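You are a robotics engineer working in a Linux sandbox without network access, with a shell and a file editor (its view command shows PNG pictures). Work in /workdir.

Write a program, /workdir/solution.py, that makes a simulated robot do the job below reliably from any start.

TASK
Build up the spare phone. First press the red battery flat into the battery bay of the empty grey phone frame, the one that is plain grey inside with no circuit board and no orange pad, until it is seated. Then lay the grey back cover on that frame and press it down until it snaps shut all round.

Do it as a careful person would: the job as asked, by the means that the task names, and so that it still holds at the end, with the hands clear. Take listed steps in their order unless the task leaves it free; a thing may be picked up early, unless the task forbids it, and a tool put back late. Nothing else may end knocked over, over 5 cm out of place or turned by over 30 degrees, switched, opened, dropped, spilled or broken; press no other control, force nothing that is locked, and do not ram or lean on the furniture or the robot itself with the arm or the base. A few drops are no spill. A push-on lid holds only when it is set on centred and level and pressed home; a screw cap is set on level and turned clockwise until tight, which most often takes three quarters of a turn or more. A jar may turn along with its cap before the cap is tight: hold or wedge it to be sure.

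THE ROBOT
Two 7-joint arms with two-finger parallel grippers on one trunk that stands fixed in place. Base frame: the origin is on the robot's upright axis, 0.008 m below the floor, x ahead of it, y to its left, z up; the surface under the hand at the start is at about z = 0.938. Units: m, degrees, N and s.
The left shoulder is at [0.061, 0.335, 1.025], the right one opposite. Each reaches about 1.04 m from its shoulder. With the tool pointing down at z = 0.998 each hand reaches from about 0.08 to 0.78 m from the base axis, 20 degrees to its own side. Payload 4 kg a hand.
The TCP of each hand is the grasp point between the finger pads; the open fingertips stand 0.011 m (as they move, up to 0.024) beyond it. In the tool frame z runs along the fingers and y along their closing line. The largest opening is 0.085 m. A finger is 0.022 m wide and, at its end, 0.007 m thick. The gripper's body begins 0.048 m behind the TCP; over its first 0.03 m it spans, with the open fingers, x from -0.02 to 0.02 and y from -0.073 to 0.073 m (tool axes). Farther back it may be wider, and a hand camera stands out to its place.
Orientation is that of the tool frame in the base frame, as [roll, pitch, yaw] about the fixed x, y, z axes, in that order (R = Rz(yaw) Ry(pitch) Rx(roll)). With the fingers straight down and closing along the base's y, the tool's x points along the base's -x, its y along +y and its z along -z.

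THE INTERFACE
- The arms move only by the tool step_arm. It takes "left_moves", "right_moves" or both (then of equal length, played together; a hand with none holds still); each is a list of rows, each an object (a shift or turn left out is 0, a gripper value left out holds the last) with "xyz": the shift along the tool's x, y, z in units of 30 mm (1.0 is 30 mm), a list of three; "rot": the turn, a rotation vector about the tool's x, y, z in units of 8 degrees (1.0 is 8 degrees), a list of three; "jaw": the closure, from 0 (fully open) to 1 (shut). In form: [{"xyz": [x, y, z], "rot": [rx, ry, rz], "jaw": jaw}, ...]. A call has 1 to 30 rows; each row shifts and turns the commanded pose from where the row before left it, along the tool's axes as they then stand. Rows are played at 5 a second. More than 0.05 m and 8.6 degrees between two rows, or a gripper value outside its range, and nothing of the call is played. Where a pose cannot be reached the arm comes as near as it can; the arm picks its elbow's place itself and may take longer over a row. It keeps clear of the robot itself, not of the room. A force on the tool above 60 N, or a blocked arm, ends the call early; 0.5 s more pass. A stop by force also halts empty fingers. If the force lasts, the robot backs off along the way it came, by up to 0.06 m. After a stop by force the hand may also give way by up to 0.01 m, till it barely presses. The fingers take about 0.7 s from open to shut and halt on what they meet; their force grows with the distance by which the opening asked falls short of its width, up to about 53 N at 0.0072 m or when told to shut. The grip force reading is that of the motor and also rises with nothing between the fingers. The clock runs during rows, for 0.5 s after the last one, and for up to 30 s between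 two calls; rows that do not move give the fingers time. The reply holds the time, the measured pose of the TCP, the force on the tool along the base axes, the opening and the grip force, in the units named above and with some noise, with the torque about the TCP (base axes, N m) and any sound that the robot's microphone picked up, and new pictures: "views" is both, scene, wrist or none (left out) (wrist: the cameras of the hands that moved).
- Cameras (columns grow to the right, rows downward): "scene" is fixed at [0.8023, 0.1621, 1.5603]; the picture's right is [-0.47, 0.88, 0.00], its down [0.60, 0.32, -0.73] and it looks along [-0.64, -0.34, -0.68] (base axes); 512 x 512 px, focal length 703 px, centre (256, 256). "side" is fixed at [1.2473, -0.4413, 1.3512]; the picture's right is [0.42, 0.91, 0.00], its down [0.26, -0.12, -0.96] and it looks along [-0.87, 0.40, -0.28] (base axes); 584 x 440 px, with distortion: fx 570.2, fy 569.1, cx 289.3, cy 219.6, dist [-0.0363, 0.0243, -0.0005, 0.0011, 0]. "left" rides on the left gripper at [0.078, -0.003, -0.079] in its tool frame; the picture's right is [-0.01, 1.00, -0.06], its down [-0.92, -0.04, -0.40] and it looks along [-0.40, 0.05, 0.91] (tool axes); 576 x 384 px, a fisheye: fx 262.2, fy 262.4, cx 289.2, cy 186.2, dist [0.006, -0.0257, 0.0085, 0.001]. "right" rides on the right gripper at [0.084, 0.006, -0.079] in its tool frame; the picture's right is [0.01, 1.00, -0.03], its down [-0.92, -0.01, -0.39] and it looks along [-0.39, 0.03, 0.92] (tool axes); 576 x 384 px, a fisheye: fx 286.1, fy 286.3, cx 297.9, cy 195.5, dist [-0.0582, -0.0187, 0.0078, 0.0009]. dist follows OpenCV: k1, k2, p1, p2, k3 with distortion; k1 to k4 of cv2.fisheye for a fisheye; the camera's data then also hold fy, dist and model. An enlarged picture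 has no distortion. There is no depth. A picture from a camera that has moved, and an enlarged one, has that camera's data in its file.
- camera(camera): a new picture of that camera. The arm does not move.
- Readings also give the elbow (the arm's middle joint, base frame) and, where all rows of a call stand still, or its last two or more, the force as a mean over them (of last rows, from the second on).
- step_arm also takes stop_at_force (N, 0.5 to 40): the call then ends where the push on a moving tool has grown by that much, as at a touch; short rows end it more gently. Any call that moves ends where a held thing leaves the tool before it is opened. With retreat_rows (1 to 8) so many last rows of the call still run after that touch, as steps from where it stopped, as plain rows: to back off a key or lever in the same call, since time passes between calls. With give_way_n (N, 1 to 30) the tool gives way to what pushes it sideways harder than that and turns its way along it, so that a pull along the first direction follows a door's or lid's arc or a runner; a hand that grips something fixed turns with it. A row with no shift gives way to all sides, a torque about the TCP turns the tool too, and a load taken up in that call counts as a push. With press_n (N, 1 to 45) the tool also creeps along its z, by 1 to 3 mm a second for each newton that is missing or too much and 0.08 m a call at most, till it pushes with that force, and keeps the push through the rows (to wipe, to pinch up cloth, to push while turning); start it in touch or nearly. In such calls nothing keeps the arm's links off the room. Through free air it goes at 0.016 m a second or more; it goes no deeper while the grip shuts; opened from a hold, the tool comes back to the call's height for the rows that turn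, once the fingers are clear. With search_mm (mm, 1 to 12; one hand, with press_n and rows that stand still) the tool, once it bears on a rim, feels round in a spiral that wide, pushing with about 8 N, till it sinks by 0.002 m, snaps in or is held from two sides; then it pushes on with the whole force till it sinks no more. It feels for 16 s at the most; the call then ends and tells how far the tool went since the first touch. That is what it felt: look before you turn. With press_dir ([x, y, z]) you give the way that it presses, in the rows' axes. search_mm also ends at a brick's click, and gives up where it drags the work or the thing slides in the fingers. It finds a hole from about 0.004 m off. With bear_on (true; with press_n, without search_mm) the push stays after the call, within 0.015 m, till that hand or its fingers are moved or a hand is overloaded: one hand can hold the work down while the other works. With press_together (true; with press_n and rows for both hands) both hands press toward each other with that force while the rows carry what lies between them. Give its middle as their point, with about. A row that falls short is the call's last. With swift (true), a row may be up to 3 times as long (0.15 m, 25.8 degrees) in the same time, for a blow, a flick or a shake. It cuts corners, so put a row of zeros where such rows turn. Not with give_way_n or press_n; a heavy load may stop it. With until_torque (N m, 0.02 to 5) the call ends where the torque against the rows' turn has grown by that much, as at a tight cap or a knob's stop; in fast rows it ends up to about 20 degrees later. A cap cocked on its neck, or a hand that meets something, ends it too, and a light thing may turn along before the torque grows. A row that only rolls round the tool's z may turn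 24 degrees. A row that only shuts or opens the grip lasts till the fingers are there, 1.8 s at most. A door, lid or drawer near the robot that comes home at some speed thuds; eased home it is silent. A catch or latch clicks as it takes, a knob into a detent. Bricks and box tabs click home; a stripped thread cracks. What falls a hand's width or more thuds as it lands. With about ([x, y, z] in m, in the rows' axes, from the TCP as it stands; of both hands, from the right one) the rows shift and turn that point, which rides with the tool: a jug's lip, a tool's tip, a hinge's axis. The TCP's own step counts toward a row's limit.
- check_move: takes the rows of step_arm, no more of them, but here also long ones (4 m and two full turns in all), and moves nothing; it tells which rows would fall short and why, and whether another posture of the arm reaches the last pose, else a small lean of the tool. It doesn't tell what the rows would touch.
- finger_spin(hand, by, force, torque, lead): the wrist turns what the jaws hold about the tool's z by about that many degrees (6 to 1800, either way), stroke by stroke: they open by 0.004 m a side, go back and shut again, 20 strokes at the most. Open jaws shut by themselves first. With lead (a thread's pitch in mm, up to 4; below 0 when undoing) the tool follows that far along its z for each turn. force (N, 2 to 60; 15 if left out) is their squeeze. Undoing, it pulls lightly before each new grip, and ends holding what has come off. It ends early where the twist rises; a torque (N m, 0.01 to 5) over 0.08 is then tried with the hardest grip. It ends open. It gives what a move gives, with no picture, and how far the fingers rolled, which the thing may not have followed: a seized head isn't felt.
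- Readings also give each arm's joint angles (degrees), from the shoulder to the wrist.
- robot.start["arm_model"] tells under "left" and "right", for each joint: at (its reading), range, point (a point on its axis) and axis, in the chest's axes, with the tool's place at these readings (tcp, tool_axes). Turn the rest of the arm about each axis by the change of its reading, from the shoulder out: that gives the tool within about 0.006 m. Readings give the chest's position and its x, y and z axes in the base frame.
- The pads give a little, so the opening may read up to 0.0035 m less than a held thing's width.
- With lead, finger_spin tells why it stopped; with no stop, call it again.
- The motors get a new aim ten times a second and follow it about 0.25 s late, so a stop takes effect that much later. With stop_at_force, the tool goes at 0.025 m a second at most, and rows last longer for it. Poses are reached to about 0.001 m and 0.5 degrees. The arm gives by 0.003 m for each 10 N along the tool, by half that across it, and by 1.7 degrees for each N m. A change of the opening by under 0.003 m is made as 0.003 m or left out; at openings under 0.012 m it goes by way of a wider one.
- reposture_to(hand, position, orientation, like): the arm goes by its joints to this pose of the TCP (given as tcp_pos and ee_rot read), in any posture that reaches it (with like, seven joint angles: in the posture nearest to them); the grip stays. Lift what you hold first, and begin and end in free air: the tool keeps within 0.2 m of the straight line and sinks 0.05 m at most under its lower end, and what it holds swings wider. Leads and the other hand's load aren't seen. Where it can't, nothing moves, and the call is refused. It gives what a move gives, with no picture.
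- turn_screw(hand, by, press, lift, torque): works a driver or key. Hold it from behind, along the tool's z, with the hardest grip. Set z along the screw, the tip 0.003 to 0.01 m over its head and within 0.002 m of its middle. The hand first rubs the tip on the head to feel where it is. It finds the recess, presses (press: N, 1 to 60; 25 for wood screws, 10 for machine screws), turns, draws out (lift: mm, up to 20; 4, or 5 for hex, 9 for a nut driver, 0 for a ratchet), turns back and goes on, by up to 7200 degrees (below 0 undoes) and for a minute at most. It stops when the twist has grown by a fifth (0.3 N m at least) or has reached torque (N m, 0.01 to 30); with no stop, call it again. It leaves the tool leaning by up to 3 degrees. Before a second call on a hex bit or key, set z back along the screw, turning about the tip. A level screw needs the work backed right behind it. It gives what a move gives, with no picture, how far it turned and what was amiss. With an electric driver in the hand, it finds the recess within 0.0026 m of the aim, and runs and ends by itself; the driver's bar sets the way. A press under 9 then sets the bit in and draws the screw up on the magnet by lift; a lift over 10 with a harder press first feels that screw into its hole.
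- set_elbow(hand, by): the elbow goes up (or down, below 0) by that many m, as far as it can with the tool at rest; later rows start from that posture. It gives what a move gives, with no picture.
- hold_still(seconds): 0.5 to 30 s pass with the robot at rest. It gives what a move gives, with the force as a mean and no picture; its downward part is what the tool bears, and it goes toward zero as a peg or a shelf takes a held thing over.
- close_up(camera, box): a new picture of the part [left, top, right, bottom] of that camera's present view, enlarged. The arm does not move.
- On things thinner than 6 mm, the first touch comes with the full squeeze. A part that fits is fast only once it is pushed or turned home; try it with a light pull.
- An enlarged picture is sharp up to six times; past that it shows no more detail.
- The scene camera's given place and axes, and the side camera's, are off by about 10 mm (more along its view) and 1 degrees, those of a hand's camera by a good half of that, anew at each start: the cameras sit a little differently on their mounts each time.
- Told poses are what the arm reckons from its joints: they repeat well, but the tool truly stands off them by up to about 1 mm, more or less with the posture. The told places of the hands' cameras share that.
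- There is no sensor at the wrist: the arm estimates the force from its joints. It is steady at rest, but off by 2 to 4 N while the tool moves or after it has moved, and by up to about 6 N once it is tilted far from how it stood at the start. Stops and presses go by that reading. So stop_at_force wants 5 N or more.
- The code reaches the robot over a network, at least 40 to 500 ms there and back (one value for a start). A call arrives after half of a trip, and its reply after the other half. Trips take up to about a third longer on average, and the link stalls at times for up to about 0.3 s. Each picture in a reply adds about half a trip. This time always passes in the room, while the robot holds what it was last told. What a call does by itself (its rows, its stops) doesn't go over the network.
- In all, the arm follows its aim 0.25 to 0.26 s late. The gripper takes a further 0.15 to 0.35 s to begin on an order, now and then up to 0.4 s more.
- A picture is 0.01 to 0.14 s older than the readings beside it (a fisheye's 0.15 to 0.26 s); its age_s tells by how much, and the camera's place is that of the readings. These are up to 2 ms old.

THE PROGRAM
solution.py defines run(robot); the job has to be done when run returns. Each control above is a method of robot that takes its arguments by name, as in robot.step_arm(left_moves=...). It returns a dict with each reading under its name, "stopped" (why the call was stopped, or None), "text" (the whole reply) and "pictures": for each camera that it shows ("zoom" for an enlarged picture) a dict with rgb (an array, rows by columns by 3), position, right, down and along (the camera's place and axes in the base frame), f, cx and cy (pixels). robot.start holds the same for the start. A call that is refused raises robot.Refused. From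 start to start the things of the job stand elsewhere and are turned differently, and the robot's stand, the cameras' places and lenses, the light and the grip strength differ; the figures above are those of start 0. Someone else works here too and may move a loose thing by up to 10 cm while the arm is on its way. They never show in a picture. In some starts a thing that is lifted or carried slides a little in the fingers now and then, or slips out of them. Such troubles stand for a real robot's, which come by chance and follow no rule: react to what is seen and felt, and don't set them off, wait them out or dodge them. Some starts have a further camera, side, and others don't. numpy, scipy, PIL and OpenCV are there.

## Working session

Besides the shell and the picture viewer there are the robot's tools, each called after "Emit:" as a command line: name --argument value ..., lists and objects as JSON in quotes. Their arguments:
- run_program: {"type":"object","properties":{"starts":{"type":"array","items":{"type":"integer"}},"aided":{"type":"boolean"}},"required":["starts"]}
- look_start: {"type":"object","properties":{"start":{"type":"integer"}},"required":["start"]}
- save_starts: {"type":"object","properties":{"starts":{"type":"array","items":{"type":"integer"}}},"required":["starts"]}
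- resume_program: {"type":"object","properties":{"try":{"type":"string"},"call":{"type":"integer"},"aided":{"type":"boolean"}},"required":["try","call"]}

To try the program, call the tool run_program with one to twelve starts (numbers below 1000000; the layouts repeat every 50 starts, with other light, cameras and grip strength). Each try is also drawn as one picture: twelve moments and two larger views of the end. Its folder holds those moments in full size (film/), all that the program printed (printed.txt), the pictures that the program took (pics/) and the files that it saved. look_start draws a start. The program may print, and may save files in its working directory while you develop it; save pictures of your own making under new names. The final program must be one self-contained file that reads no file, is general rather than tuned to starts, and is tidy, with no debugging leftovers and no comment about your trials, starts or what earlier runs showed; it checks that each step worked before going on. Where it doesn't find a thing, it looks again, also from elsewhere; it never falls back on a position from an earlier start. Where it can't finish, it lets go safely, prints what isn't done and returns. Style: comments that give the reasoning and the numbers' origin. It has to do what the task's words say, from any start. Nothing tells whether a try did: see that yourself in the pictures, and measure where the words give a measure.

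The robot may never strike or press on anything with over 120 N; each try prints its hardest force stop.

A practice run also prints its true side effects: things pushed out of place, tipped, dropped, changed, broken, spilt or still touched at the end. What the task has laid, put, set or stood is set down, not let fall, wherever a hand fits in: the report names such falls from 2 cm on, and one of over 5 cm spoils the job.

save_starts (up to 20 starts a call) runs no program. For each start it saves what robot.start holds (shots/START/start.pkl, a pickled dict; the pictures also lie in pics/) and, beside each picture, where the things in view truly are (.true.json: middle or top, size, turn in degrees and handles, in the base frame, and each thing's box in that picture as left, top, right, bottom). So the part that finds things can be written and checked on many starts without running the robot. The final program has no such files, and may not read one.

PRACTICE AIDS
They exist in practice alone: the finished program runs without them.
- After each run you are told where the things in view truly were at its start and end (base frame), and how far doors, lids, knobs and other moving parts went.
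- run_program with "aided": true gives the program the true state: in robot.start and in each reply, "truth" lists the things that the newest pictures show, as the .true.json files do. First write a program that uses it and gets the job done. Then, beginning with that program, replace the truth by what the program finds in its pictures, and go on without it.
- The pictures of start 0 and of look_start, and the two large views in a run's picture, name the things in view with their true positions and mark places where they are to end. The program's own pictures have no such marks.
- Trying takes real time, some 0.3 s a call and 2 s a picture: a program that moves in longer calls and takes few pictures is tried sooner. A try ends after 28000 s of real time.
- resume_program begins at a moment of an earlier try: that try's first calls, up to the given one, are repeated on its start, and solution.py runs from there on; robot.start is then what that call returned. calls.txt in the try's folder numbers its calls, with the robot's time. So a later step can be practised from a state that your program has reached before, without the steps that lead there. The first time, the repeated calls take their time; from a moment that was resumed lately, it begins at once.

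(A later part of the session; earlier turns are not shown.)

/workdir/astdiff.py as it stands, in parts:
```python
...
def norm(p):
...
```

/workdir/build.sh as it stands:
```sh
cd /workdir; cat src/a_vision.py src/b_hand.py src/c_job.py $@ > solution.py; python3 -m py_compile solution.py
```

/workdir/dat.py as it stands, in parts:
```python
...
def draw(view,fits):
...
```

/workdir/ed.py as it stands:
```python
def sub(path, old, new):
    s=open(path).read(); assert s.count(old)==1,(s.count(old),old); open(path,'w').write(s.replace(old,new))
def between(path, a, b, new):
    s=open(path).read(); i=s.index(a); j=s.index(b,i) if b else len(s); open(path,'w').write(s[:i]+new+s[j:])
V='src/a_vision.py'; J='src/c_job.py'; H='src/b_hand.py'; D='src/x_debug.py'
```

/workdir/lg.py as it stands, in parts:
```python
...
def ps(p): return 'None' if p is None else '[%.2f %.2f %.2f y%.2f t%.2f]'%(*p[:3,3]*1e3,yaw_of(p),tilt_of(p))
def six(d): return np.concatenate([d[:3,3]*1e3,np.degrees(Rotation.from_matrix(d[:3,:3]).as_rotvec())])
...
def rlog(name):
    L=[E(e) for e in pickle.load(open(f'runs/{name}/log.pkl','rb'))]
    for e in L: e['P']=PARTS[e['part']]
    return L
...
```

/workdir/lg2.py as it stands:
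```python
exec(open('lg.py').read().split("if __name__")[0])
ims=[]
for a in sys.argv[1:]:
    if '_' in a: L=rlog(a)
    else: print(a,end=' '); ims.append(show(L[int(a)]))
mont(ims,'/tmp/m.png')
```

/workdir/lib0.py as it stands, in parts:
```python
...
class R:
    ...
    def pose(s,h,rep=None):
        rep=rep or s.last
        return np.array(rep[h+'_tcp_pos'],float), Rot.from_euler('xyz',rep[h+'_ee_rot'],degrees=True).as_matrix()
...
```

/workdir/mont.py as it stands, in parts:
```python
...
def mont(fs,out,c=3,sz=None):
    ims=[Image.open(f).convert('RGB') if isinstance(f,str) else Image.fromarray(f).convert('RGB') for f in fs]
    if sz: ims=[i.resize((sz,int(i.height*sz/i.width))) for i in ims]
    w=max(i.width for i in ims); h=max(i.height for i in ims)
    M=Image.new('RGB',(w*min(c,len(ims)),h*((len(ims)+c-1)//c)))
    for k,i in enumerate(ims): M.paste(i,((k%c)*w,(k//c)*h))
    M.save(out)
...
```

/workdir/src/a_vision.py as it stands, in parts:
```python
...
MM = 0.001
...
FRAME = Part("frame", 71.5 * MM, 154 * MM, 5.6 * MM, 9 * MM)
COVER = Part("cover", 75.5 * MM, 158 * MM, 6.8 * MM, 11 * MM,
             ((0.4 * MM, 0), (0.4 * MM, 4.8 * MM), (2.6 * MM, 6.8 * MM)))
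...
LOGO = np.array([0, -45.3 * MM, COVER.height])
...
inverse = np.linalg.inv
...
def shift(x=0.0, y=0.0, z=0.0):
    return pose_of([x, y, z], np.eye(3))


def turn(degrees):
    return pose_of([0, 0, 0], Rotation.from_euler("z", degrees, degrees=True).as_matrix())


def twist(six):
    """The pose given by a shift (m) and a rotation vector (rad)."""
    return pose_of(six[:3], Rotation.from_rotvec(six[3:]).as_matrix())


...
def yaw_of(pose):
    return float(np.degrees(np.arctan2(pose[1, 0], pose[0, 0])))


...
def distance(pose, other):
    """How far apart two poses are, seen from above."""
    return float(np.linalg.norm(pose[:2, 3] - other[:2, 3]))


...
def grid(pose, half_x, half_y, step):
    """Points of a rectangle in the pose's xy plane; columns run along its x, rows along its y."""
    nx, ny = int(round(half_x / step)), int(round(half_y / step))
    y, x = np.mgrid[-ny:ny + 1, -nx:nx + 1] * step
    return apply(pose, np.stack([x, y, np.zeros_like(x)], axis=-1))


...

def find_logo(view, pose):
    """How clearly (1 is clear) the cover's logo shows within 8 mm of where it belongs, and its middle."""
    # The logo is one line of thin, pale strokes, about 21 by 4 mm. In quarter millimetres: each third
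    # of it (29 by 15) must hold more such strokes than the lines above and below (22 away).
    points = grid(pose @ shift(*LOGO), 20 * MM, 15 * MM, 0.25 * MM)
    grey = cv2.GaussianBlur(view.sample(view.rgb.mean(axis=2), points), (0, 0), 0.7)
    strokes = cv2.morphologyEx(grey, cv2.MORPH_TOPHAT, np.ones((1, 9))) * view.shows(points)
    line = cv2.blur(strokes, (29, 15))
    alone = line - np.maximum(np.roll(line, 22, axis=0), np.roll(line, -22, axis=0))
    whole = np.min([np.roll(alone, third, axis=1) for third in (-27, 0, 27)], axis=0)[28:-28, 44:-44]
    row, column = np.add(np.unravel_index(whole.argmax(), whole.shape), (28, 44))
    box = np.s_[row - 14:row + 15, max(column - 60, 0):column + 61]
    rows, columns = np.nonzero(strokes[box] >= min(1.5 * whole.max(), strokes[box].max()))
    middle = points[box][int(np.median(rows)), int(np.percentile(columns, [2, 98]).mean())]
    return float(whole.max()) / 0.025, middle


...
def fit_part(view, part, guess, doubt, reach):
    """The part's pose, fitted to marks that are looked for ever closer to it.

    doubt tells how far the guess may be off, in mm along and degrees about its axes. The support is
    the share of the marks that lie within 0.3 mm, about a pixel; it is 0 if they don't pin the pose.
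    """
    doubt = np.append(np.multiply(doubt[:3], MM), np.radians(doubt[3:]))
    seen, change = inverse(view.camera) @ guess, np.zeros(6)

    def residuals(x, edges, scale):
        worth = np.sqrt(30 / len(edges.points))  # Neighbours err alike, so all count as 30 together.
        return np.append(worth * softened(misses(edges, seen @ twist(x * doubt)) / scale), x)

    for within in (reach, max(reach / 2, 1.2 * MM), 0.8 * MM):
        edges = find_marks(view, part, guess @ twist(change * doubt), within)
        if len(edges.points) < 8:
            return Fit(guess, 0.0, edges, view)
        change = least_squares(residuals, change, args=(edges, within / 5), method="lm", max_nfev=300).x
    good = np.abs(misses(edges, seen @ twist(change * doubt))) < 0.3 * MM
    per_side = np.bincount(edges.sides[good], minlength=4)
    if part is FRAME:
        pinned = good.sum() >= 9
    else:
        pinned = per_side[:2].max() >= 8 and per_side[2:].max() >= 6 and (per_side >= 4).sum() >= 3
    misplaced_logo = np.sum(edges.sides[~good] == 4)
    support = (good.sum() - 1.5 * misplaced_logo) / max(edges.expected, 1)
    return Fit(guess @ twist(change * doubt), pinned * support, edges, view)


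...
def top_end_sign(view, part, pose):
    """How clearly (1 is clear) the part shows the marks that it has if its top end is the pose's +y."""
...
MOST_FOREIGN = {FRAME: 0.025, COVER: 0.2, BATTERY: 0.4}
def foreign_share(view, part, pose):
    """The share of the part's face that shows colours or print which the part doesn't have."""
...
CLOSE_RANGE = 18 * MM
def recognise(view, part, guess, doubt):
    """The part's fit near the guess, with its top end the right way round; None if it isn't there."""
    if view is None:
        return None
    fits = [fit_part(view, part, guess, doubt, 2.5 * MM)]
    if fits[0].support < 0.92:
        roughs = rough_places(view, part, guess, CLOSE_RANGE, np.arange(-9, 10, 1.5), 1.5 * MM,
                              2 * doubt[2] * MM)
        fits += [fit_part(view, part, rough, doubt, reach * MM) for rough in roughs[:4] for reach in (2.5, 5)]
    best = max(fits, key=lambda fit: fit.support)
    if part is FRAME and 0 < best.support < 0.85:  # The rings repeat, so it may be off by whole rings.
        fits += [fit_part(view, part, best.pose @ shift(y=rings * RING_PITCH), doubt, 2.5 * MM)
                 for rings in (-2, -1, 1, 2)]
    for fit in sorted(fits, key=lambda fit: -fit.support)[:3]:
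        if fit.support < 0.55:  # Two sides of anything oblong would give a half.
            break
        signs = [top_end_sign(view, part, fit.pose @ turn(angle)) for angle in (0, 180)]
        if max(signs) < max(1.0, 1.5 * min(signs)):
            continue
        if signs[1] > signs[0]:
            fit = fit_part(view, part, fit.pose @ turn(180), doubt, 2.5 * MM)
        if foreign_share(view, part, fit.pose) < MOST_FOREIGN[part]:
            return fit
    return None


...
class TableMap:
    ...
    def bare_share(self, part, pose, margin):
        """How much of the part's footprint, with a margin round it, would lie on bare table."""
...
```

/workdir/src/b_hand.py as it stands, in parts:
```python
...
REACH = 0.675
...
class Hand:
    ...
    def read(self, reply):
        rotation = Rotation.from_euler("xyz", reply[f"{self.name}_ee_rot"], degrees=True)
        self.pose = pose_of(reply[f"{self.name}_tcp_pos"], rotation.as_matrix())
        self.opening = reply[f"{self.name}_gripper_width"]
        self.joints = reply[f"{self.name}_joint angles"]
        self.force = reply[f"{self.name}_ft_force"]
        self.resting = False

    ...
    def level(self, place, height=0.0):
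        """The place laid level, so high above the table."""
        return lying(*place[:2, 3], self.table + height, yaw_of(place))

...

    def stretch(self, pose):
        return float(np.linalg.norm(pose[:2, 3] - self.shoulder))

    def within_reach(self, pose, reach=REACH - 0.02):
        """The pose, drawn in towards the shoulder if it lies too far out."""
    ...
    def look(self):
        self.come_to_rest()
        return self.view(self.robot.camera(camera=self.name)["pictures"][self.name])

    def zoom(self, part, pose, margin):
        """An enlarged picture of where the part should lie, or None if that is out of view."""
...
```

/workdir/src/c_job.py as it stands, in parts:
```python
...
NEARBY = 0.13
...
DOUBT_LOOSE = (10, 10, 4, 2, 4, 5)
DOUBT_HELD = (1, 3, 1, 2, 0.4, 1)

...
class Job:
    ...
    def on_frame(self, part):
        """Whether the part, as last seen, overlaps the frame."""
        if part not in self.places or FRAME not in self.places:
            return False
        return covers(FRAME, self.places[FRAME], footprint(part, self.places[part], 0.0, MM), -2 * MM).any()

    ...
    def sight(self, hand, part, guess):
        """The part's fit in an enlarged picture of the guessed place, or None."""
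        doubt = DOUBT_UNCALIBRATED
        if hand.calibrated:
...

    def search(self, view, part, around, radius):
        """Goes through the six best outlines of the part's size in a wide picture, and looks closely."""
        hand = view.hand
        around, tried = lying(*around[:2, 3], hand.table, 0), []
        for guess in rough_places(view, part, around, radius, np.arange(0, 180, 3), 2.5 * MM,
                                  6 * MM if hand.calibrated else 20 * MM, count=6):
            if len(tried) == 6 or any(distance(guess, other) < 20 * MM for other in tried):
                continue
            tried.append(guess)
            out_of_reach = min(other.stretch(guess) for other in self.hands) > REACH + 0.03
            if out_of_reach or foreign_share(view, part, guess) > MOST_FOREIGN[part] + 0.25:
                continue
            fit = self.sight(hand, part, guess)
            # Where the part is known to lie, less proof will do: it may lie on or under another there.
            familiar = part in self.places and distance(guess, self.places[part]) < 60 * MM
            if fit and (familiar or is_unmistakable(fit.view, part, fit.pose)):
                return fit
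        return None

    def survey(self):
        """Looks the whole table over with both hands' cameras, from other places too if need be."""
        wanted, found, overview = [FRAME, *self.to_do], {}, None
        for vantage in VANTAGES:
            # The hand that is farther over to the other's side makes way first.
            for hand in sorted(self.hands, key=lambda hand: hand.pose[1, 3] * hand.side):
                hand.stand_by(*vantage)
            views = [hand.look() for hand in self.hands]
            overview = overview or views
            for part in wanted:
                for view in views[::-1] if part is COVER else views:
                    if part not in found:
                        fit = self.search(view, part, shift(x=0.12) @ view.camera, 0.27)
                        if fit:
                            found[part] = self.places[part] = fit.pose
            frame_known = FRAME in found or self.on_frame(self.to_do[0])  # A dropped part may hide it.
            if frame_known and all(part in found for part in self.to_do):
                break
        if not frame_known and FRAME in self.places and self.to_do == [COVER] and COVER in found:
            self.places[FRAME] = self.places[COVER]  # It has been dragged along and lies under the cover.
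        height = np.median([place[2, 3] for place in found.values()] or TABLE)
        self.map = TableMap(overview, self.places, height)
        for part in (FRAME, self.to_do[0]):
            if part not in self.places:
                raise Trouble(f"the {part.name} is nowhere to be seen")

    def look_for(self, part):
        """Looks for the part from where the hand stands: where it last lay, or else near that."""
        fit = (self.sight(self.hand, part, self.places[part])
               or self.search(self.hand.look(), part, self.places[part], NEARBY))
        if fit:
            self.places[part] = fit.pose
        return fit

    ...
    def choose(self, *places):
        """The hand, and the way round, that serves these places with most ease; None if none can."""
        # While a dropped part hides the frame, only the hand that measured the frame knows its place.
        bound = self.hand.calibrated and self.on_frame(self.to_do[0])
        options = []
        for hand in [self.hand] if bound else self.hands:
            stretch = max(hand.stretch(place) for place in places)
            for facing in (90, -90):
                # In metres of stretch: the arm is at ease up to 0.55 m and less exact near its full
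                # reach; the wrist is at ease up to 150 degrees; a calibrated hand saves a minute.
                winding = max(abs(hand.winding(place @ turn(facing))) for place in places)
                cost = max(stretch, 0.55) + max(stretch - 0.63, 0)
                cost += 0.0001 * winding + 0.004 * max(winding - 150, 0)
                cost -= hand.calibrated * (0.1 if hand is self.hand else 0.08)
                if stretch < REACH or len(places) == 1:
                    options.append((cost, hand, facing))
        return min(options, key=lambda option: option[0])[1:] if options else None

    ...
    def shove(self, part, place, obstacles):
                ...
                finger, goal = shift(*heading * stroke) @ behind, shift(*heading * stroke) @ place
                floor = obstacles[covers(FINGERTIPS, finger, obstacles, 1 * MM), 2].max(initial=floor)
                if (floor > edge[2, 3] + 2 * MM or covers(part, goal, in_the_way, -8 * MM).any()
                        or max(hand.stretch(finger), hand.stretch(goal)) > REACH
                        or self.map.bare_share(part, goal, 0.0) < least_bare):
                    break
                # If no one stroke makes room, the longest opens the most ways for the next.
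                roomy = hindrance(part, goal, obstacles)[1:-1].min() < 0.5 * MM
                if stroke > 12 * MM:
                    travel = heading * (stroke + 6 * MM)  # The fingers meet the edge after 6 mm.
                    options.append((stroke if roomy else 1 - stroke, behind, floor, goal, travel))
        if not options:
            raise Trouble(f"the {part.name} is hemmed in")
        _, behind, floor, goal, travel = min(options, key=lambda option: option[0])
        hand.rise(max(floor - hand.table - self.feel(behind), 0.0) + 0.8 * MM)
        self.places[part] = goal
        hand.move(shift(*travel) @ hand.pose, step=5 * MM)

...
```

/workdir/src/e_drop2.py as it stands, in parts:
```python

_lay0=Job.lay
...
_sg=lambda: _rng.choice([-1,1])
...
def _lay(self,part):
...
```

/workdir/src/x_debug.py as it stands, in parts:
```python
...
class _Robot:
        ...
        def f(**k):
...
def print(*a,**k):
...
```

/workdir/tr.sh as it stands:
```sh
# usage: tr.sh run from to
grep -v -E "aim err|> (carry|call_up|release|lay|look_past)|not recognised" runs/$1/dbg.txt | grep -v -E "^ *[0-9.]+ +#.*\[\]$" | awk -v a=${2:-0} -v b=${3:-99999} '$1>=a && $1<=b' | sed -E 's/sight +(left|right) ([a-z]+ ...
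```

```bash
cd /workdir && sh tr.sh 033_start106 100 260 | head -60; echo; grep -n "no longer" runs/033_start101/dbg.txt | head -1; grep -n -B12 -A25 -m1 "no longer" runs/033_start101/dbg.txt | cut -c1-170
```

```text
 102.2 see left battery -> Fit(1.00 [515.41 -53.50 930.41 y-98.10 t1.08])
 109.5 see left battery -> Fit(1.00 [515.66 -53.97 930.42 y-98.15 t0.99])
 109.5 see left frame -> Fit(0.70 [526.18 -63.17 925.05 y-95.80 t0.07])
 109.5 rests_in_seat  battery -> False
 109.5 > pick  battery 0.00
 113.0 see left battery -> Fit(1.00 [515.85 -53.75 930.38 y-98.13 t0.99])
 113.0 hindrance [1 1 1 1 1 1 1 1 1 1 1 1 1 1 1 1 1 1 1 1 1]
 120.8 touch 5.58
 124.4 closed 60.8 tips 4.63
 126.0 DROP battery 36.2 22.9 2.8
 129.6 PRINT Looking again: the battery slipped out of the fingers.
 135.8 see left battery -> Fit(0.98 [525.44 -99.68 930.69 y-93.19 t9.89])
 138.9 see left battery -> Fit(0.98 [525.39 -99.68 930.68 y-93.16 t9.82])
 138.9 see left frame -> Fit(0.67 [526.20 -62.75 924.97 y-95.81 t0.06])
 138.9 rests_in_seat  battery -> False
 138.9 > pick  battery 0.00
 142.7 see left battery -> Fit(0.99 [525.44 -99.58 930.60 y-93.16 t9.80])
 142.7 hindrance [9 9 9 9 9 9 9 9 9 9 9 9 9 9 9 9 9 9 8 8 8]
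 149.9 touch 13.48
 149.9 > shove battery [525.44 -99.58 930.60 y-93.16 t9.80] rel [36.72 2.96 5.62 y2.66 t9.82]
 160.9 feel  [469.53 -96.45 925.10 y-93.16 t0.00] -> 5.10
 165.2    shoved to [-4.22 -14.54 23.50 y90.01 t9.80]
 166.9 PRINT Looking again: the battery had to be pushed to a better place.
 169.4 see left battery -> Fit(1.00 [562.42 -111.05 929.69 y-98.60 t7.22])
 172.5 see left battery -> Fit(1.00 [562.59 -111.14 929.61 y-98.58 t7.39])
 172.5 see left frame -> None
 172.5 rests_in_seat  battery -> False
 172.5 > pick  battery 0.00
 175.9 see left battery -> Fit(0.98 [562.60 -111.38 929.75 y-98.60 t7.42])
 175.9 hindrance [7 7 7 7 8 8 8 8 8 8 8 8 8 8 8 8 8 8 8 0 0]
 177.8    #102 step_arm  [0.569, -0.1135, 0.9736] [0.5, 0.6, 0.4] 0.068 [43.5, 67.9, 33.1, 2.9, -28.6, 112.1, -31.6] ['left hand out of reach, approached as far as the ar
 178.9    #103 step_arm  [0.5696, -0.1131, 0.9726] [0.3, 0.6, 0.3] 0.068 [43.3, 68.2, 33.1, 2.3, -28.7, 112.4, -31.7] ['left hand out of reach, approached as far as the a
 180.0    #104 step_arm  [0.5703, -0.1127, 0.9726] [0.1, 1.4, 0.1] 0.068 [43.1, 68.3, 33.0, 1.9, -28.8, 112.5, -31.8] ['left hand out of reach, approached as far as the a
 180.0 PRINT Looking again: the left hand did not get there (out of reach).
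 180.0 > survey 
 193.0 see left frame -> Fit(0.70 [530.18 -61.68 924.30 y-95.53 t0.12])
 193.0 see left battery -> Fit(0.99 [559.98 -106.93 933.29 y-98.90 t7.64])
 193.0 see right cover -> Fit(0.94 [517.81 -215.71 931.86 y169.47 t0.28])
 205.9 see left battery -> Fit(1.00 [562.49 -111.15 929.57 y-98.58 t7.34])
 205.9 see left frame -> None
 205.9 rests_in_seat  battery -> False
 205.9 > pick  battery 0.00
 209.3 see left battery -> Fit(0.98 [562.42 -111.15 929.67 y-98.61 t7.43])
 209.3 hindrance [7 8 8 8 8 8 8 8 8 8 8 8 8 8 8 8 8 8 8 0 0]
 211.2    #123 step_arm  [0.5699, -0.1133, 0.9735] [1.1, 1.2, -0.7] 0.068 [43.1, 68.2, 31.7, 2.1, -27.7, 112.4, -32.2] ['left hand out of reach, approached as far as the 
 212.3    #124 step_arm  [0.5697, -0.1135, 0.9733] [1.2, 1.2, -0.7] 0.068 [43.1, 68.2, 31.7, 2.2, -27.7, 112.3, -32.2] ['left hand out of reach, approached as far as the 
 213.4    #125 step_arm  [0.5704, -0.1133, 0.9725] [0.9, 1.0, -1.2] 0.068 [43.0, 68.3, 31.7, 2.2, -27.6, 112.3, -32.1] ['left hand out of reach, approached as far as the 
 213.4 PRINT Looking again: the left hand did not get there (out of reach).
 213.4 > survey 
 227.7 see left frame -> Fit(0.70 [530.15 -61.70 924.74 y-95.54 t0.13])
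 227.7 see left battery -> Fit(0.99 [560.02 -106.96 933.63 y-98.88 t7.66])
 227.7 see right cover -> Fit(0.94 [518.06 -215.90 931.63 y169.45 t0.23])
 241.8 see left battery -> Fit(0.99 [562.45 -111.08 929.39 y-98.58 t7.34])
 241.8 see left frame -> None
 241.8 rests_in_seat  battery -> False
 241.8 > pick  battery 0.00
 245.2 see left battery -> Fit(0.98 [562.50 -110.90 929.70 y-98.59 t7.42])
 245.2 hindrance [7 7 7 7 8 8 8 8 8 8 8 8 8 8 8 8 8 8 8 0 0]
 247.1    #146 step_arm  [0.568, -0.1125, 0.9734] [0.3, 1.8, -1.4] 0.068 [43.2, 68.2, 31.5, 2.3, -27.4, 112.7, -31.8] ['left hand out of reach, approached as far as the a
 248.2    #147 step_arm  [0.5684, -0.1119, 0.9731] [0.2, 1.7, -1.4] 0.068 [43.0, 68.3, 31.5, 1.9, -27.5, 112.8, -31.8] ['left hand out of reach, approached as far as the 

247: 611.2 PRINT Looking again: the cover is no longer where it was.
235- 611.2    not recognised: log 64
236- 611.2 sight  left cover [445.39 24.96 928.20 y81.00 t0.00] -> None
237- 611.2    not recognised: log 65
238- 611.2 sight  left cover [507.89 14.96 928.20 y81.00 t0.00] -> None
239- 611.2    not recognised: log 66
240- 611.2 sight  left cover [467.89 19.96 923.20 y81.00 t0.00] -> None
241- 611.2    not recognised: log 67
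242- 611.2 sight  left cover [305.39 -87.54 928.20 y87.00 t0.00] -> None
243- 611.2    not recognised: log 68
244- 611.2 sight  left cover [350.39 -80.04 928.20 y177.00 t0.00] -> None
245- 611.2    not recognised: log 69
246- 611.2 sight  left cover [397.89 32.46 928.20 y78.00 t0.00] -> None
247: 611.2 PRINT Looking again: the cover is no longer where it was.
248- 611.2 > survey 
249- 631.0    not recognised: log 70
250- 631.0 sight  left frame [446.53 22.69 923.20 y81.00 t0.00] -> None
251- 631.0    not recognised: log 71
252- 631.0 sight  left frame [609.03 120.19 923.20 y75.00 t0.00] -> None
253- 631.0    not recognised: log 72
254- 631.0 sight  left frame [296.53 102.69 923.20 y90.00 t0.00] -> None
255- 631.0    not recognised: log 73
256- 631.0 sight  left frame [296.53 160.19 923.20 y90.00 t0.00] -> None
257- 631.0    not recognised: log 74
258- 631.0 sight  right frame [446.58 20.02 923.30 y78.00 t0.00] -> None
259- 631.0    not recognised: log 75
260- 631.0 sight  right frame [734.08 -294.98 923.30 y78.00 t0.00] -> None
261- 631.0    not recognised: log 76
262- 631.0 sight  right frame [689.08 -324.98 923.30 y171.00 t0.00] -> None
263- 631.0    not recognised: log 77
264- 631.0 sight  right cover [696.58 -89.98 923.30 y42.00 t0.00] -> None
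265- 631.0    not recognised: log 78
266- 631.0 sight  right cover [446.58 22.52 923.30 y81.00 t0.00] -> None
267- 631.0    not recognised: log 79
268- 631.0 sight  right cover [694.08 -327.48 923.30 y171.00 t0.00] -> None
269- 631.0    not recognised: log 80
270- 631.0 sight  right cover [724.08 -292.48 923.30 y81.00 t0.00] -> None
271- 631.0    not recognised: log 81
272- 631.0 sight  left cover [446.53 22.69 923.20 y81.00 t0.00] -> None
```

```bash
cd /workdir && sh tr.sh 033_start101 590 612 | head; timeout 500 python3 lg2.py 033_start101 63 64 78 81; grep -c "" runs/033_start101/dbg.txt;  sh tr.sh 033_start101 612 800 | grep -v None | head
```

```text
 592.4 touch 0.13
 595.9 closed 75.7 tips 1.07
 597.4 DROP cover 4.9 13.5 0.3
 601.4 PRINT Looking again: the cover slipped out of the fingers.
 607.6 see left cover -> Fit(0.70 [435.39 27.46 927.55 y81.19 t2.75])
 611.2 see left cover -> None
 611.2 see left cover -> None
 611.2 see left cover -> None
 611.2 see left cover -> None
 611.2 see left cover -> None
63   unrecognised; plain fit 0.0 [434.95 27.19 926.12 y81.50 t1.84] [np.float64(4.405695199966431), np.float64(0.006656963378190994)] 0.00010608953957139826
64   unrecognised; plain fit 0.5140562248995983 [445.31 25.37 928.32 y81.28 t1.97] [np.float64(0.0), np.float64(0.0)] 0.00010608953957139826
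78   unrecognised; plain fit 0.0 [446.22 22.30 923.27 y80.64 t0.07] [np.float64(0.0), np.float64(0.0)] 0.007426267769997878
81   unrecognised; plain fit 0.0 [445.69 22.62 926.52 y80.72 t0.42] [np.float64(0.0), np.float64(0.0)] 0.00010608953957139826
1450
 647.4 see right cover -> Fit(0.95 [697.83 -330.20 923.59 y173.51 t0.41])
 647.4 is_unmistakable view cover [697.83 -330.20 923.59 y173.51 t0.41] -> False
 686.0 see right cover -> Fit(0.98 [699.01 -330.56 923.15 y173.51 t0.57])
 686.0 is_unmistakable view cover [699.01 -330.56 923.15 y173.51 t0.57] -> False
 706.0 see left cover -> Fit(0.80 [435.56 26.89 930.62 y81.25 t4.72])
 706.0 rests_in_seat  cover -> False
 706.0 > pick  cover 0.00
 711.9 PRINT Looking again: the cover is no longer where it was.
 711.9 > survey 
 748.4 see right cover -> Fit(0.96 [697.76 -330.44 923.93 y173.43 t0.28])
```

View /tmp/m.png

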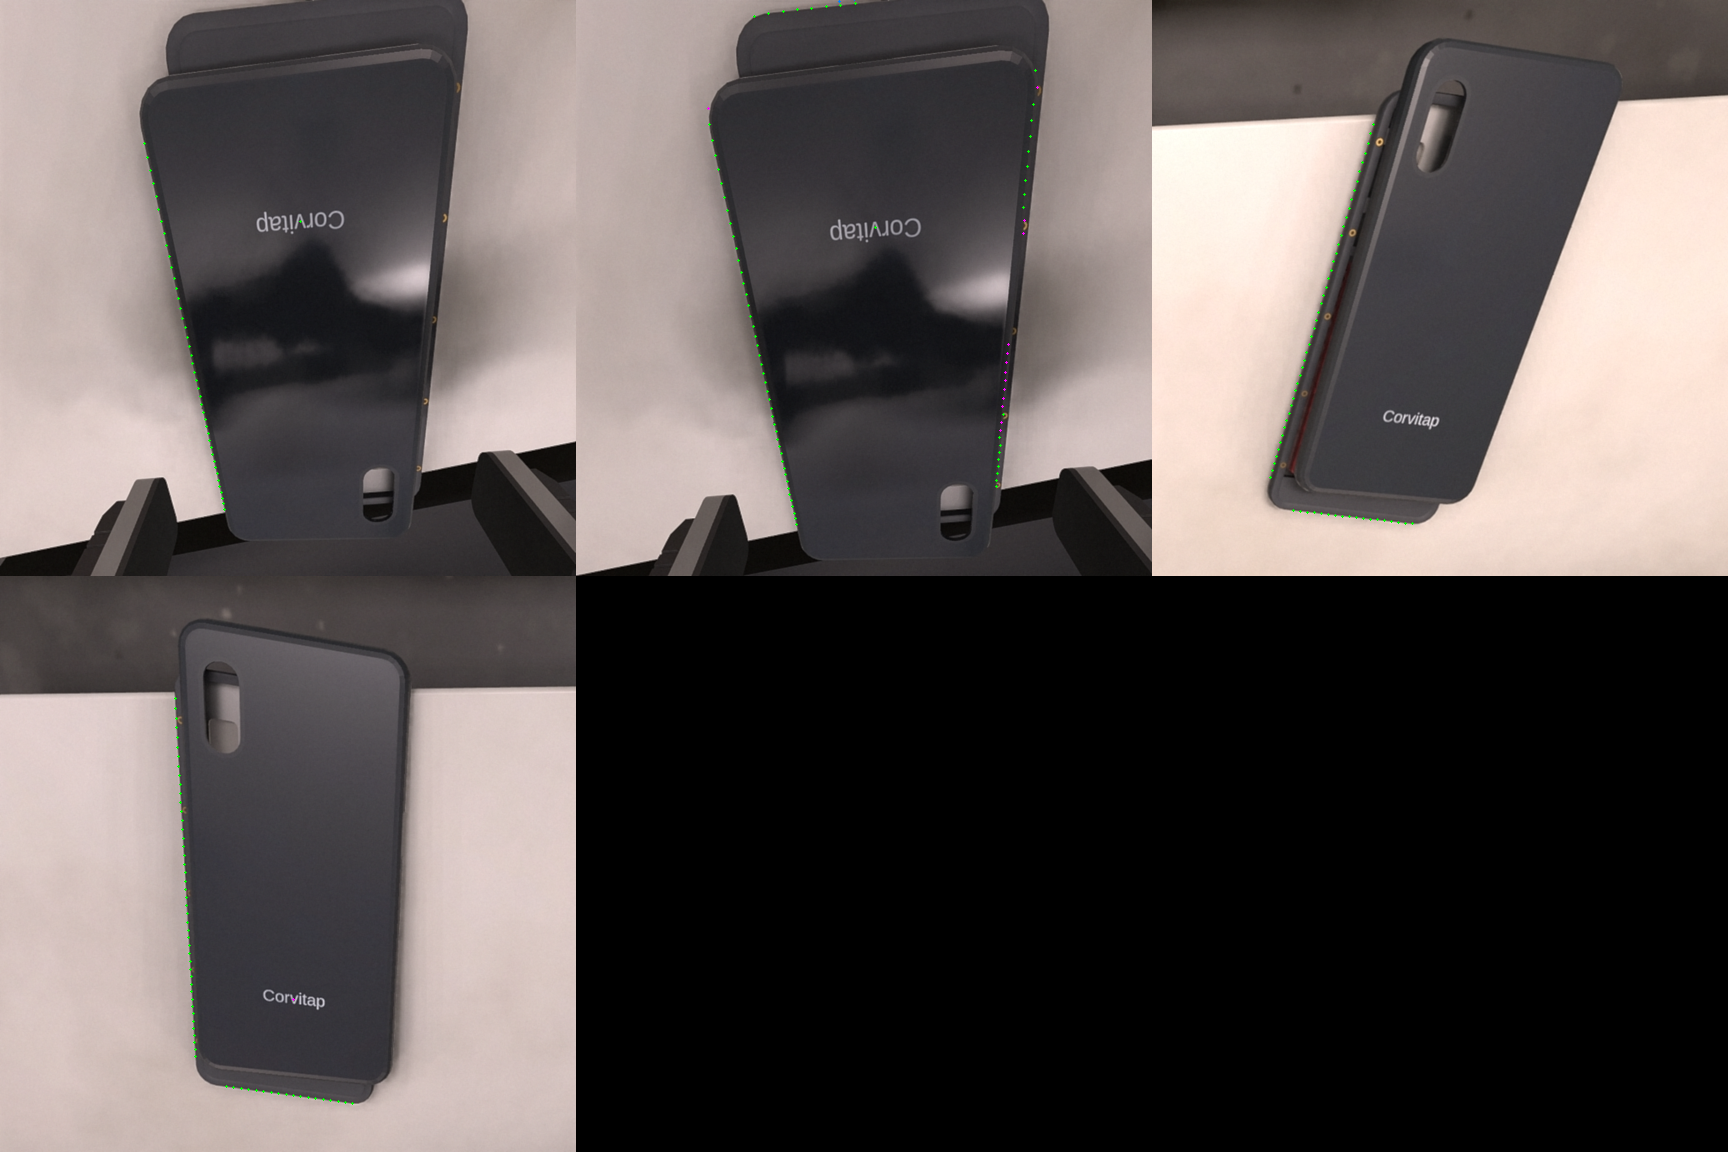

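```bash
cd /workdir && cat > /tmp/e.py <<'E'
exec(open('ed.py').read())
sub(V,'''def find_logo(view, pose):
    """How clearly (1 is clear) the cover's logo shows within 8 mm of where it belongs, and its middle."""''',
'''def find_logo(view, pose, reach=8 * MM):
    """How clearly (1 is clear) the cover's logo shows within reach of where it belongs, and its middle."""''')
sub(V,"grid(pose @ shift(*LOGO), 20 * MM, 15 * MM, 0.25 * MM)","grid(pose @ shift(*LOGO), reach + 12 * MM, reach + 7 * MM, 0.25 * MM)")
sub(V,'''the share of the marks that lie within 0.3 mm, about a pixel; it is 0 if they don't pin the pose.''',
'''the share of the marks that lie within 0.3 mm, about a pixel, or half that if they don't pin the pose.''')
sub(V,"twist(change * doubt), pinned * support, edges, view)","twist(change * doubt), support if pinned else support / 2, edges, view)")
sub(V,"if part is FRAME and 0 < best.support < 0.85:","if part is FRAME and 0.4 < best.support < 0.85:")
sub(V,'''            return fit
    return None


# ---''','''            return fit
    return None


def recognise_by_logo(view, guess, doubt):
    """A rougher fit of the cover, for when most of its outline is lost against the dark frame and floor."""
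    if view is None:
        return None
    at_logo = shift(*find_logo(view, guess, 30 * MM)[1]) @ turn(yaw_of(guess))
    fit = max((fit_part(view, COVER, at_logo @ turn(angle) @ shift(*-LOGO), doubt, 2.5 * MM)
               for angle in range(-10, 11, 2)), key=lambda fit: fit.support)
    # The logo and one short side make up a third of the marks, which is halved for not pinning the pose.
    is_cover = (fit.support > 0.16 and top_end_sign(view, COVER, fit.pose) > 1
                and foreign_share(view, COVER, fit.pose) < MOST_FOREIGN[COVER])
    return fit if is_cover else None


# ---''')
sub(H,'''    def stretch(self, pose):
        return float(np.linalg.norm(pose[:2, 3] - self.shoulder))
''','''    def stretch(self, pose):
        """How far from the shoulder the wrist stands, 0.3 m up along the upright axis of a tool or part."""
        return float(np.linalg.norm(pose[:2, 3] + 0.3 * pose[2, 2] * pose[:2, 2] - self.shoulder))
''')
between(J,"        fit = (self.sight(self.hand, part, self.places[part])","        if fit:\n            self.places[part] = fit.pose\n        return fit",
'''        hand, place = self.hand, self.places[part]
        fit = self.sight(hand, part, place) or self.search(hand.look(), part, place, NEARBY)
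        if not fit and part is COVER and hand.calibrated and self.on_frame(part):
            guess = hand.level(place, 4 * MM)  # It lies between 1.7 mm up, in the seat, and 5.6 mm, on top.
            fit = recognise_by_logo(hand.zoom(part, guess, CLOSE_RANGE), guess, DOUBT_ON_FRAME)
''')
sub(J,"DOUBT_HELD =","DOUBT_ON_FRAME = (10, 10, 1, 0.5, 1, 5)\nDOUBT_HELD =")
between(J,"        # While a dropped part hides the frame, only","                if stretch < REACH or",
'''        options = []
        for hand in self.hands:
            # Costs are in metres of stretch. A calibrated hand saves a minute; and while a dropped part
            # hides the frame, only the hand that was at work knows the frame's place well.
            saving = 0.08 + (hand is self.hand) * (1.0 if self.on_frame(self.to_do[0]) else 0.02)
            stretch = max(hand.stretch(place) for place in places)
            for facing in (90, -90):
                # The arm is at ease up to 0.55 m and less exact near its full reach; the wrist is at
                # ease up to 150 degrees.
                winding = max(abs(hand.winding(place @ turn(facing))) for place in places)
                cost = max(stretch, 0.55) + max(stretch - 0.63, 0) - hand.calibrated * saving
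                cost += 0.0001 * winding + 0.004 * max(winding - 150, 0)
''')
E
python3 /tmp/e.py; cat > t39.py <<'E'
exec(open('lg.py').read().split("if __name")[0])
import os
ims=[]
for n in [r for r in sorted(os.listdir('runs')) if r>='022'][int(sys.argv[1])::2]:
    L=rlog(n); k=0; fr=None
    for i,e in enumerate(L):
        if e['part']=='frame' and e['pose'] is not None: fr=e['pose']
        if e['part']!='cover' or not e['cal'] or e['load'] or fr is None or 'hp' not in e: continue
        if distance(e['guess'],fr)>0.06 or e['hp'][2,3]-fr[2,3]>0.08 or distance(e['hp'],e['guess'])>0.026: continue
        if e['pose'] is None:
            k+=1
            if k>4: continue
        v=e['view']; t=time.time(); f=recognise_by_logo(v,e['guess']@shift(z=4*MM),(10,10,1,.5,1,5))
        if e['pose'] is None: print(n,i,'NEW',f and ('%.2f'%f.support,ps(f.pose))); f and ims.append(draw(v,[(COVER,f),(COVER,f.pose)]))
        else: print(n,i,f and '%.2f'%f.support,f and six(inverse(e['pose'])@f.pose),'%.1f'%(time.time()-t))
    del L
mont(ims[:6],'/tmp/m%s.png'%sys.argv[1])
E
(timeout 560 python3 t39.py 0 >/tmp/o0 & timeout 560 python3 t39.py 1 > /tmp/o1; wait); cat /tmp/o0 /tmp/o1 | wc -l; cat /tmp/o0 /tmp/o1 | grep -E "NEW|None"; cat /tmp/o0 /tmp/o1 | grep -v -E "NEW|None" | tr -d '[]' | awk '{a=$4<0?-$4:$4; b=$9<0?-$9:$9; if (a>1||b>1) print}'
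```

```text
224
026_start55 29 NEW ('0.62', '[516.98 -120.15 931.37 y131.87 t0.37]')
033_start101 63 NEW ('0.66', '[435.14 26.96 927.48 y81.62 t0.30]')
033_start101 69 NEW None
033_start101 139 NEW ('0.80', '[435.46 26.44 930.73 y81.34 t1.50]')
033_start101 142 NEW ('0.66', '[435.14 26.94 927.34 y81.61 t0.35]')
033_start108 51 NEW None
026_start54 26 NEW None
032_start114 51 NEW ('0.39', '[326.98 0.24 939.89 y-161.82 t0.82]')
032_start114 52 NEW None
032_start114 120 NEW ('0.41', '[326.58 0.31 939.93 y-161.91 t0.83]')
032_start114 121 NEW None
032_start100 76 0.73  1.2   0.41 -3.12 -2.87  1.64 -1.61 0.8
032_start105 59 0.74  1.04  0.71  1.73 -0.9   2.5   0.29 0.7
033_start101 51 0.69 -1.13  0.62 -4.41  1.22  5.16 -0.56 0.7
033_start108 57 0.76  1.8  -2.23 -5.84 -3.05 -2.97 -1.07 0.8
033_start108 58 0.70  1.91 -2.79 -6.08 -3.08 -2.89 -1.1  0.8
033_start108 60 0.67 -1.23  0.76 -3.56 -3.45 -1.23  1.14 0.8
033_start108 64 0.72  1.02 -3.42 -3.97 -0.55 -3.7  -0.17 0.8
033_start108 65 0.62  1.05 -4.16 -4.06 -0.45 -3.63 -0.15 0.9
032_start103 57 0.63  1.2   0.17 -4.08  0.09 -3.08  0.04 0.7
032_start103 58 0.64  1.07  0.05 -3.78  0.14 -3.08  0.06 0.8
032_start114 47 0.46  4.42  0.68 -3.33  0.76 -7.72 -4.14 0.8
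033_start104 72 0.88 -1.14  4.34  3.29 -0.03  0.02  0.   0.8
033_start104 73 0.88 -1.13  4.17  3.3  -0.01  0.03  0.01 0.8
033_start107 43 0.68  2.05 -5.22 -6.78 -1.2  -6.9  -0.54 0.8
033_start107 50 0.59  3.51 -2.43 -0.89  1.41  2.36 -3.78 0.7
033_start114 57 0.72  1.42 -0.33  1.63  0.26  3.89 -0.1  0.9
033_start114 58 0.72  1.48 -0.39  1.87  0.1   3.68 -0.04 0.8
033_start114 60 0.72  1.39 -0.45  1.73  0.25  3.74 -0.1  0.8
```

View /tmp/m1.png

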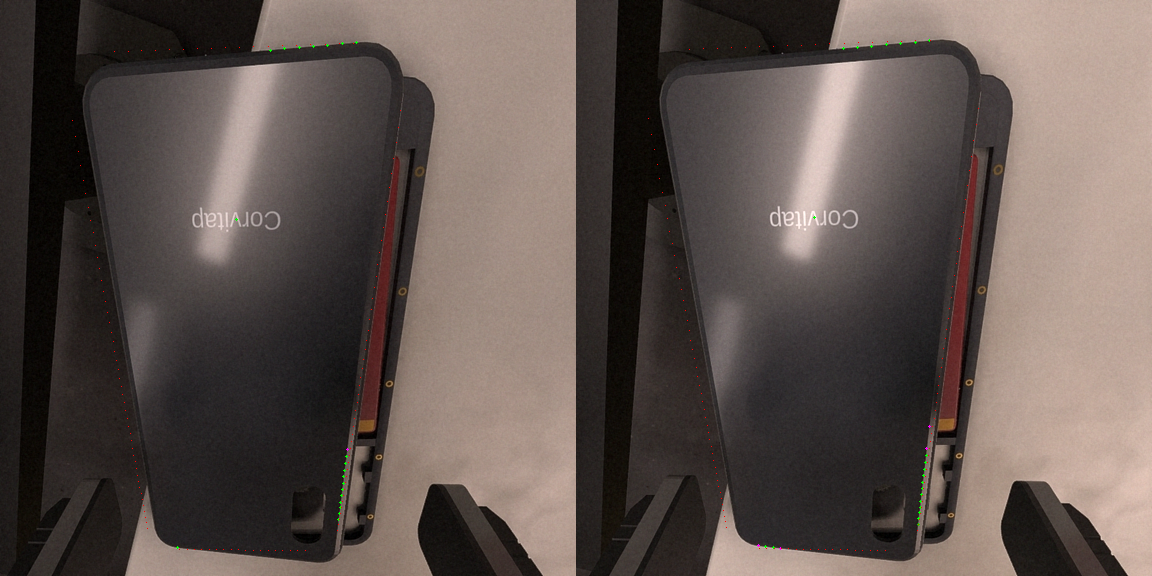

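```bash
cd /workdir && grep -n "stretch" src/*.py | grep -v x_ | cut -c1-170; sed -n '/def choose/,/def call_up/p' src/c_job.py; grep -n -B3 -A5 "^DOUBT_UNC" src/c_job.py
```

```text
src/a_vision.py:244:                # A hidden stretch counts a quarter: less than an edge, more than the lack of one.
src/b_hand.py:110:    def stretch(self, pose):
src/b_hand.py:116:        excess = max(1 - reach / self.stretch(pose), 0.0)
src/c_job.py:106:            out_of_reach = min(other.stretch(guess) for other in self.hands) > REACH + 0.03
src/c_job.py:178:                if (all(hand.stretch(place) < REACH - 0.03 for hand in hands)
src/c_job.py:189:            # Costs are in metres of stretch. A calibrated hand saves a minute; and while a dropped part
src/c_job.py:192:            stretch = max(hand.stretch(place) for place in places)
src/c_job.py:197:                cost = max(stretch, 0.55) + max(stretch - 0.63, 0) - hand.calibrated * saving
src/c_job.py:199:                if stretch < REACH or len(places) == 1:
src/c_job.py:343:                        or max(hand.stretch(finger), hand.stretch(goal)) > REACH
src/c_job.py:393:            too_far = max(hand.stretch(place) - REACH + 0.02, 0)
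src/e_drop.py:14:        ok=lambda s: s[0,3]>min(0.40,self.seat(part)[0,3]-0.012) and hand.stretch(s)<0.665 and not self.map.things_under(part,[s],0.0)
src/e_drop2.py:14:        ok=lambda s: s[0,3]>min(0.40,self.seat(part)[0,3]-0.012) and hand.stretch(s)<0.665 and not self.map.things_under(part,[s],0.0)
    def choose(self, *places):
        """The hand, and the way round, that serves these places with most ease; None if none can."""
        options = []
        for hand in self.hands:
            # Costs are in metres of stretch. A calibrated hand saves a minute; and while a dropped part
            # hides the frame, only the hand that was at work knows the frame's place well.
            saving = 0.08 + (hand is self.hand) * (1.0 if self.on_frame(self.to_do[0]) else 0.02)
            stretch = max(hand.stretch(place) for place in places)
            for facing in (90, -90):
                # The arm is at ease up to 0.55 m and less exact near its full reach; the wrist is at
                # ease up to 150 degrees.
                winding = max(abs(hand.winding(place @ turn(facing))) for place in places)
                cost = max(stretch, 0.55) + max(stretch - 0.63, 0) - hand.calibrated * saving
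                cost += 0.0001 * winding + 0.004 * max(winding - 150, 0)
                if stretch < REACH or len(places) == 1:
                    options.append((cost, hand, facing))
        return min(options, key=lambda option: option[0])[1:] if options else None

    def call_up(self, choice, target):
49-
50-# How far a guessed pose may be off: mm along, then degrees about the part's x, y and z. The frame lies
51-# flat on the table; the others may lie propped on it; a held part can only slide along the pads.
52:DOUBT_UNCALIBRATED = (10, 10, 10, 2, 2, 5)
53-DOUBT_FRAME = (10, 10, 1.5, 0.3, 0.3, 5)
54-DOUBT_LOOSE = (10, 10, 4, 2, 4, 5)
55-DOUBT_ON_FRAME = (10, 10, 1, 0.5, 1, 5)
56-DOUBT_HELD = (1, 3, 1, 2, 0.4, 1)
57-
```

```bash
cd /workdir && cat > /tmp/e.py <<'E'
exec(open('ed.py').read())
sub(J,'''                        or max(hand.stretch(finger), hand.stretch(goal)) > REACH
                        or self.map.bare_share(part, goal, 0.0) < least_bare):''',
'''                        or hand.stretch(finger) > REACH or self.map.bare_share(part, goal, 0.0) < least_bare):''')
sub(J,"                if stroke > 12 * MM:\n","                if stroke > 12 * MM and hand.stretch(goal) < REACH - 0.01:\n")
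sub(J,'''# flat on the table; the others may lie propped on it; a held part can only slide along the pads.''',
'''# flat on the table; the others may lie propped on its edge, or nearly level if they are wholly on it;
# a held part can only slide along the pads.''')
E
python3 /tmp/e.py; sh build.sh src/e_drop2.py src/x_debug.py; rm -f runs/02[2-4]*/pics/* 
```

```text
(no output)
```

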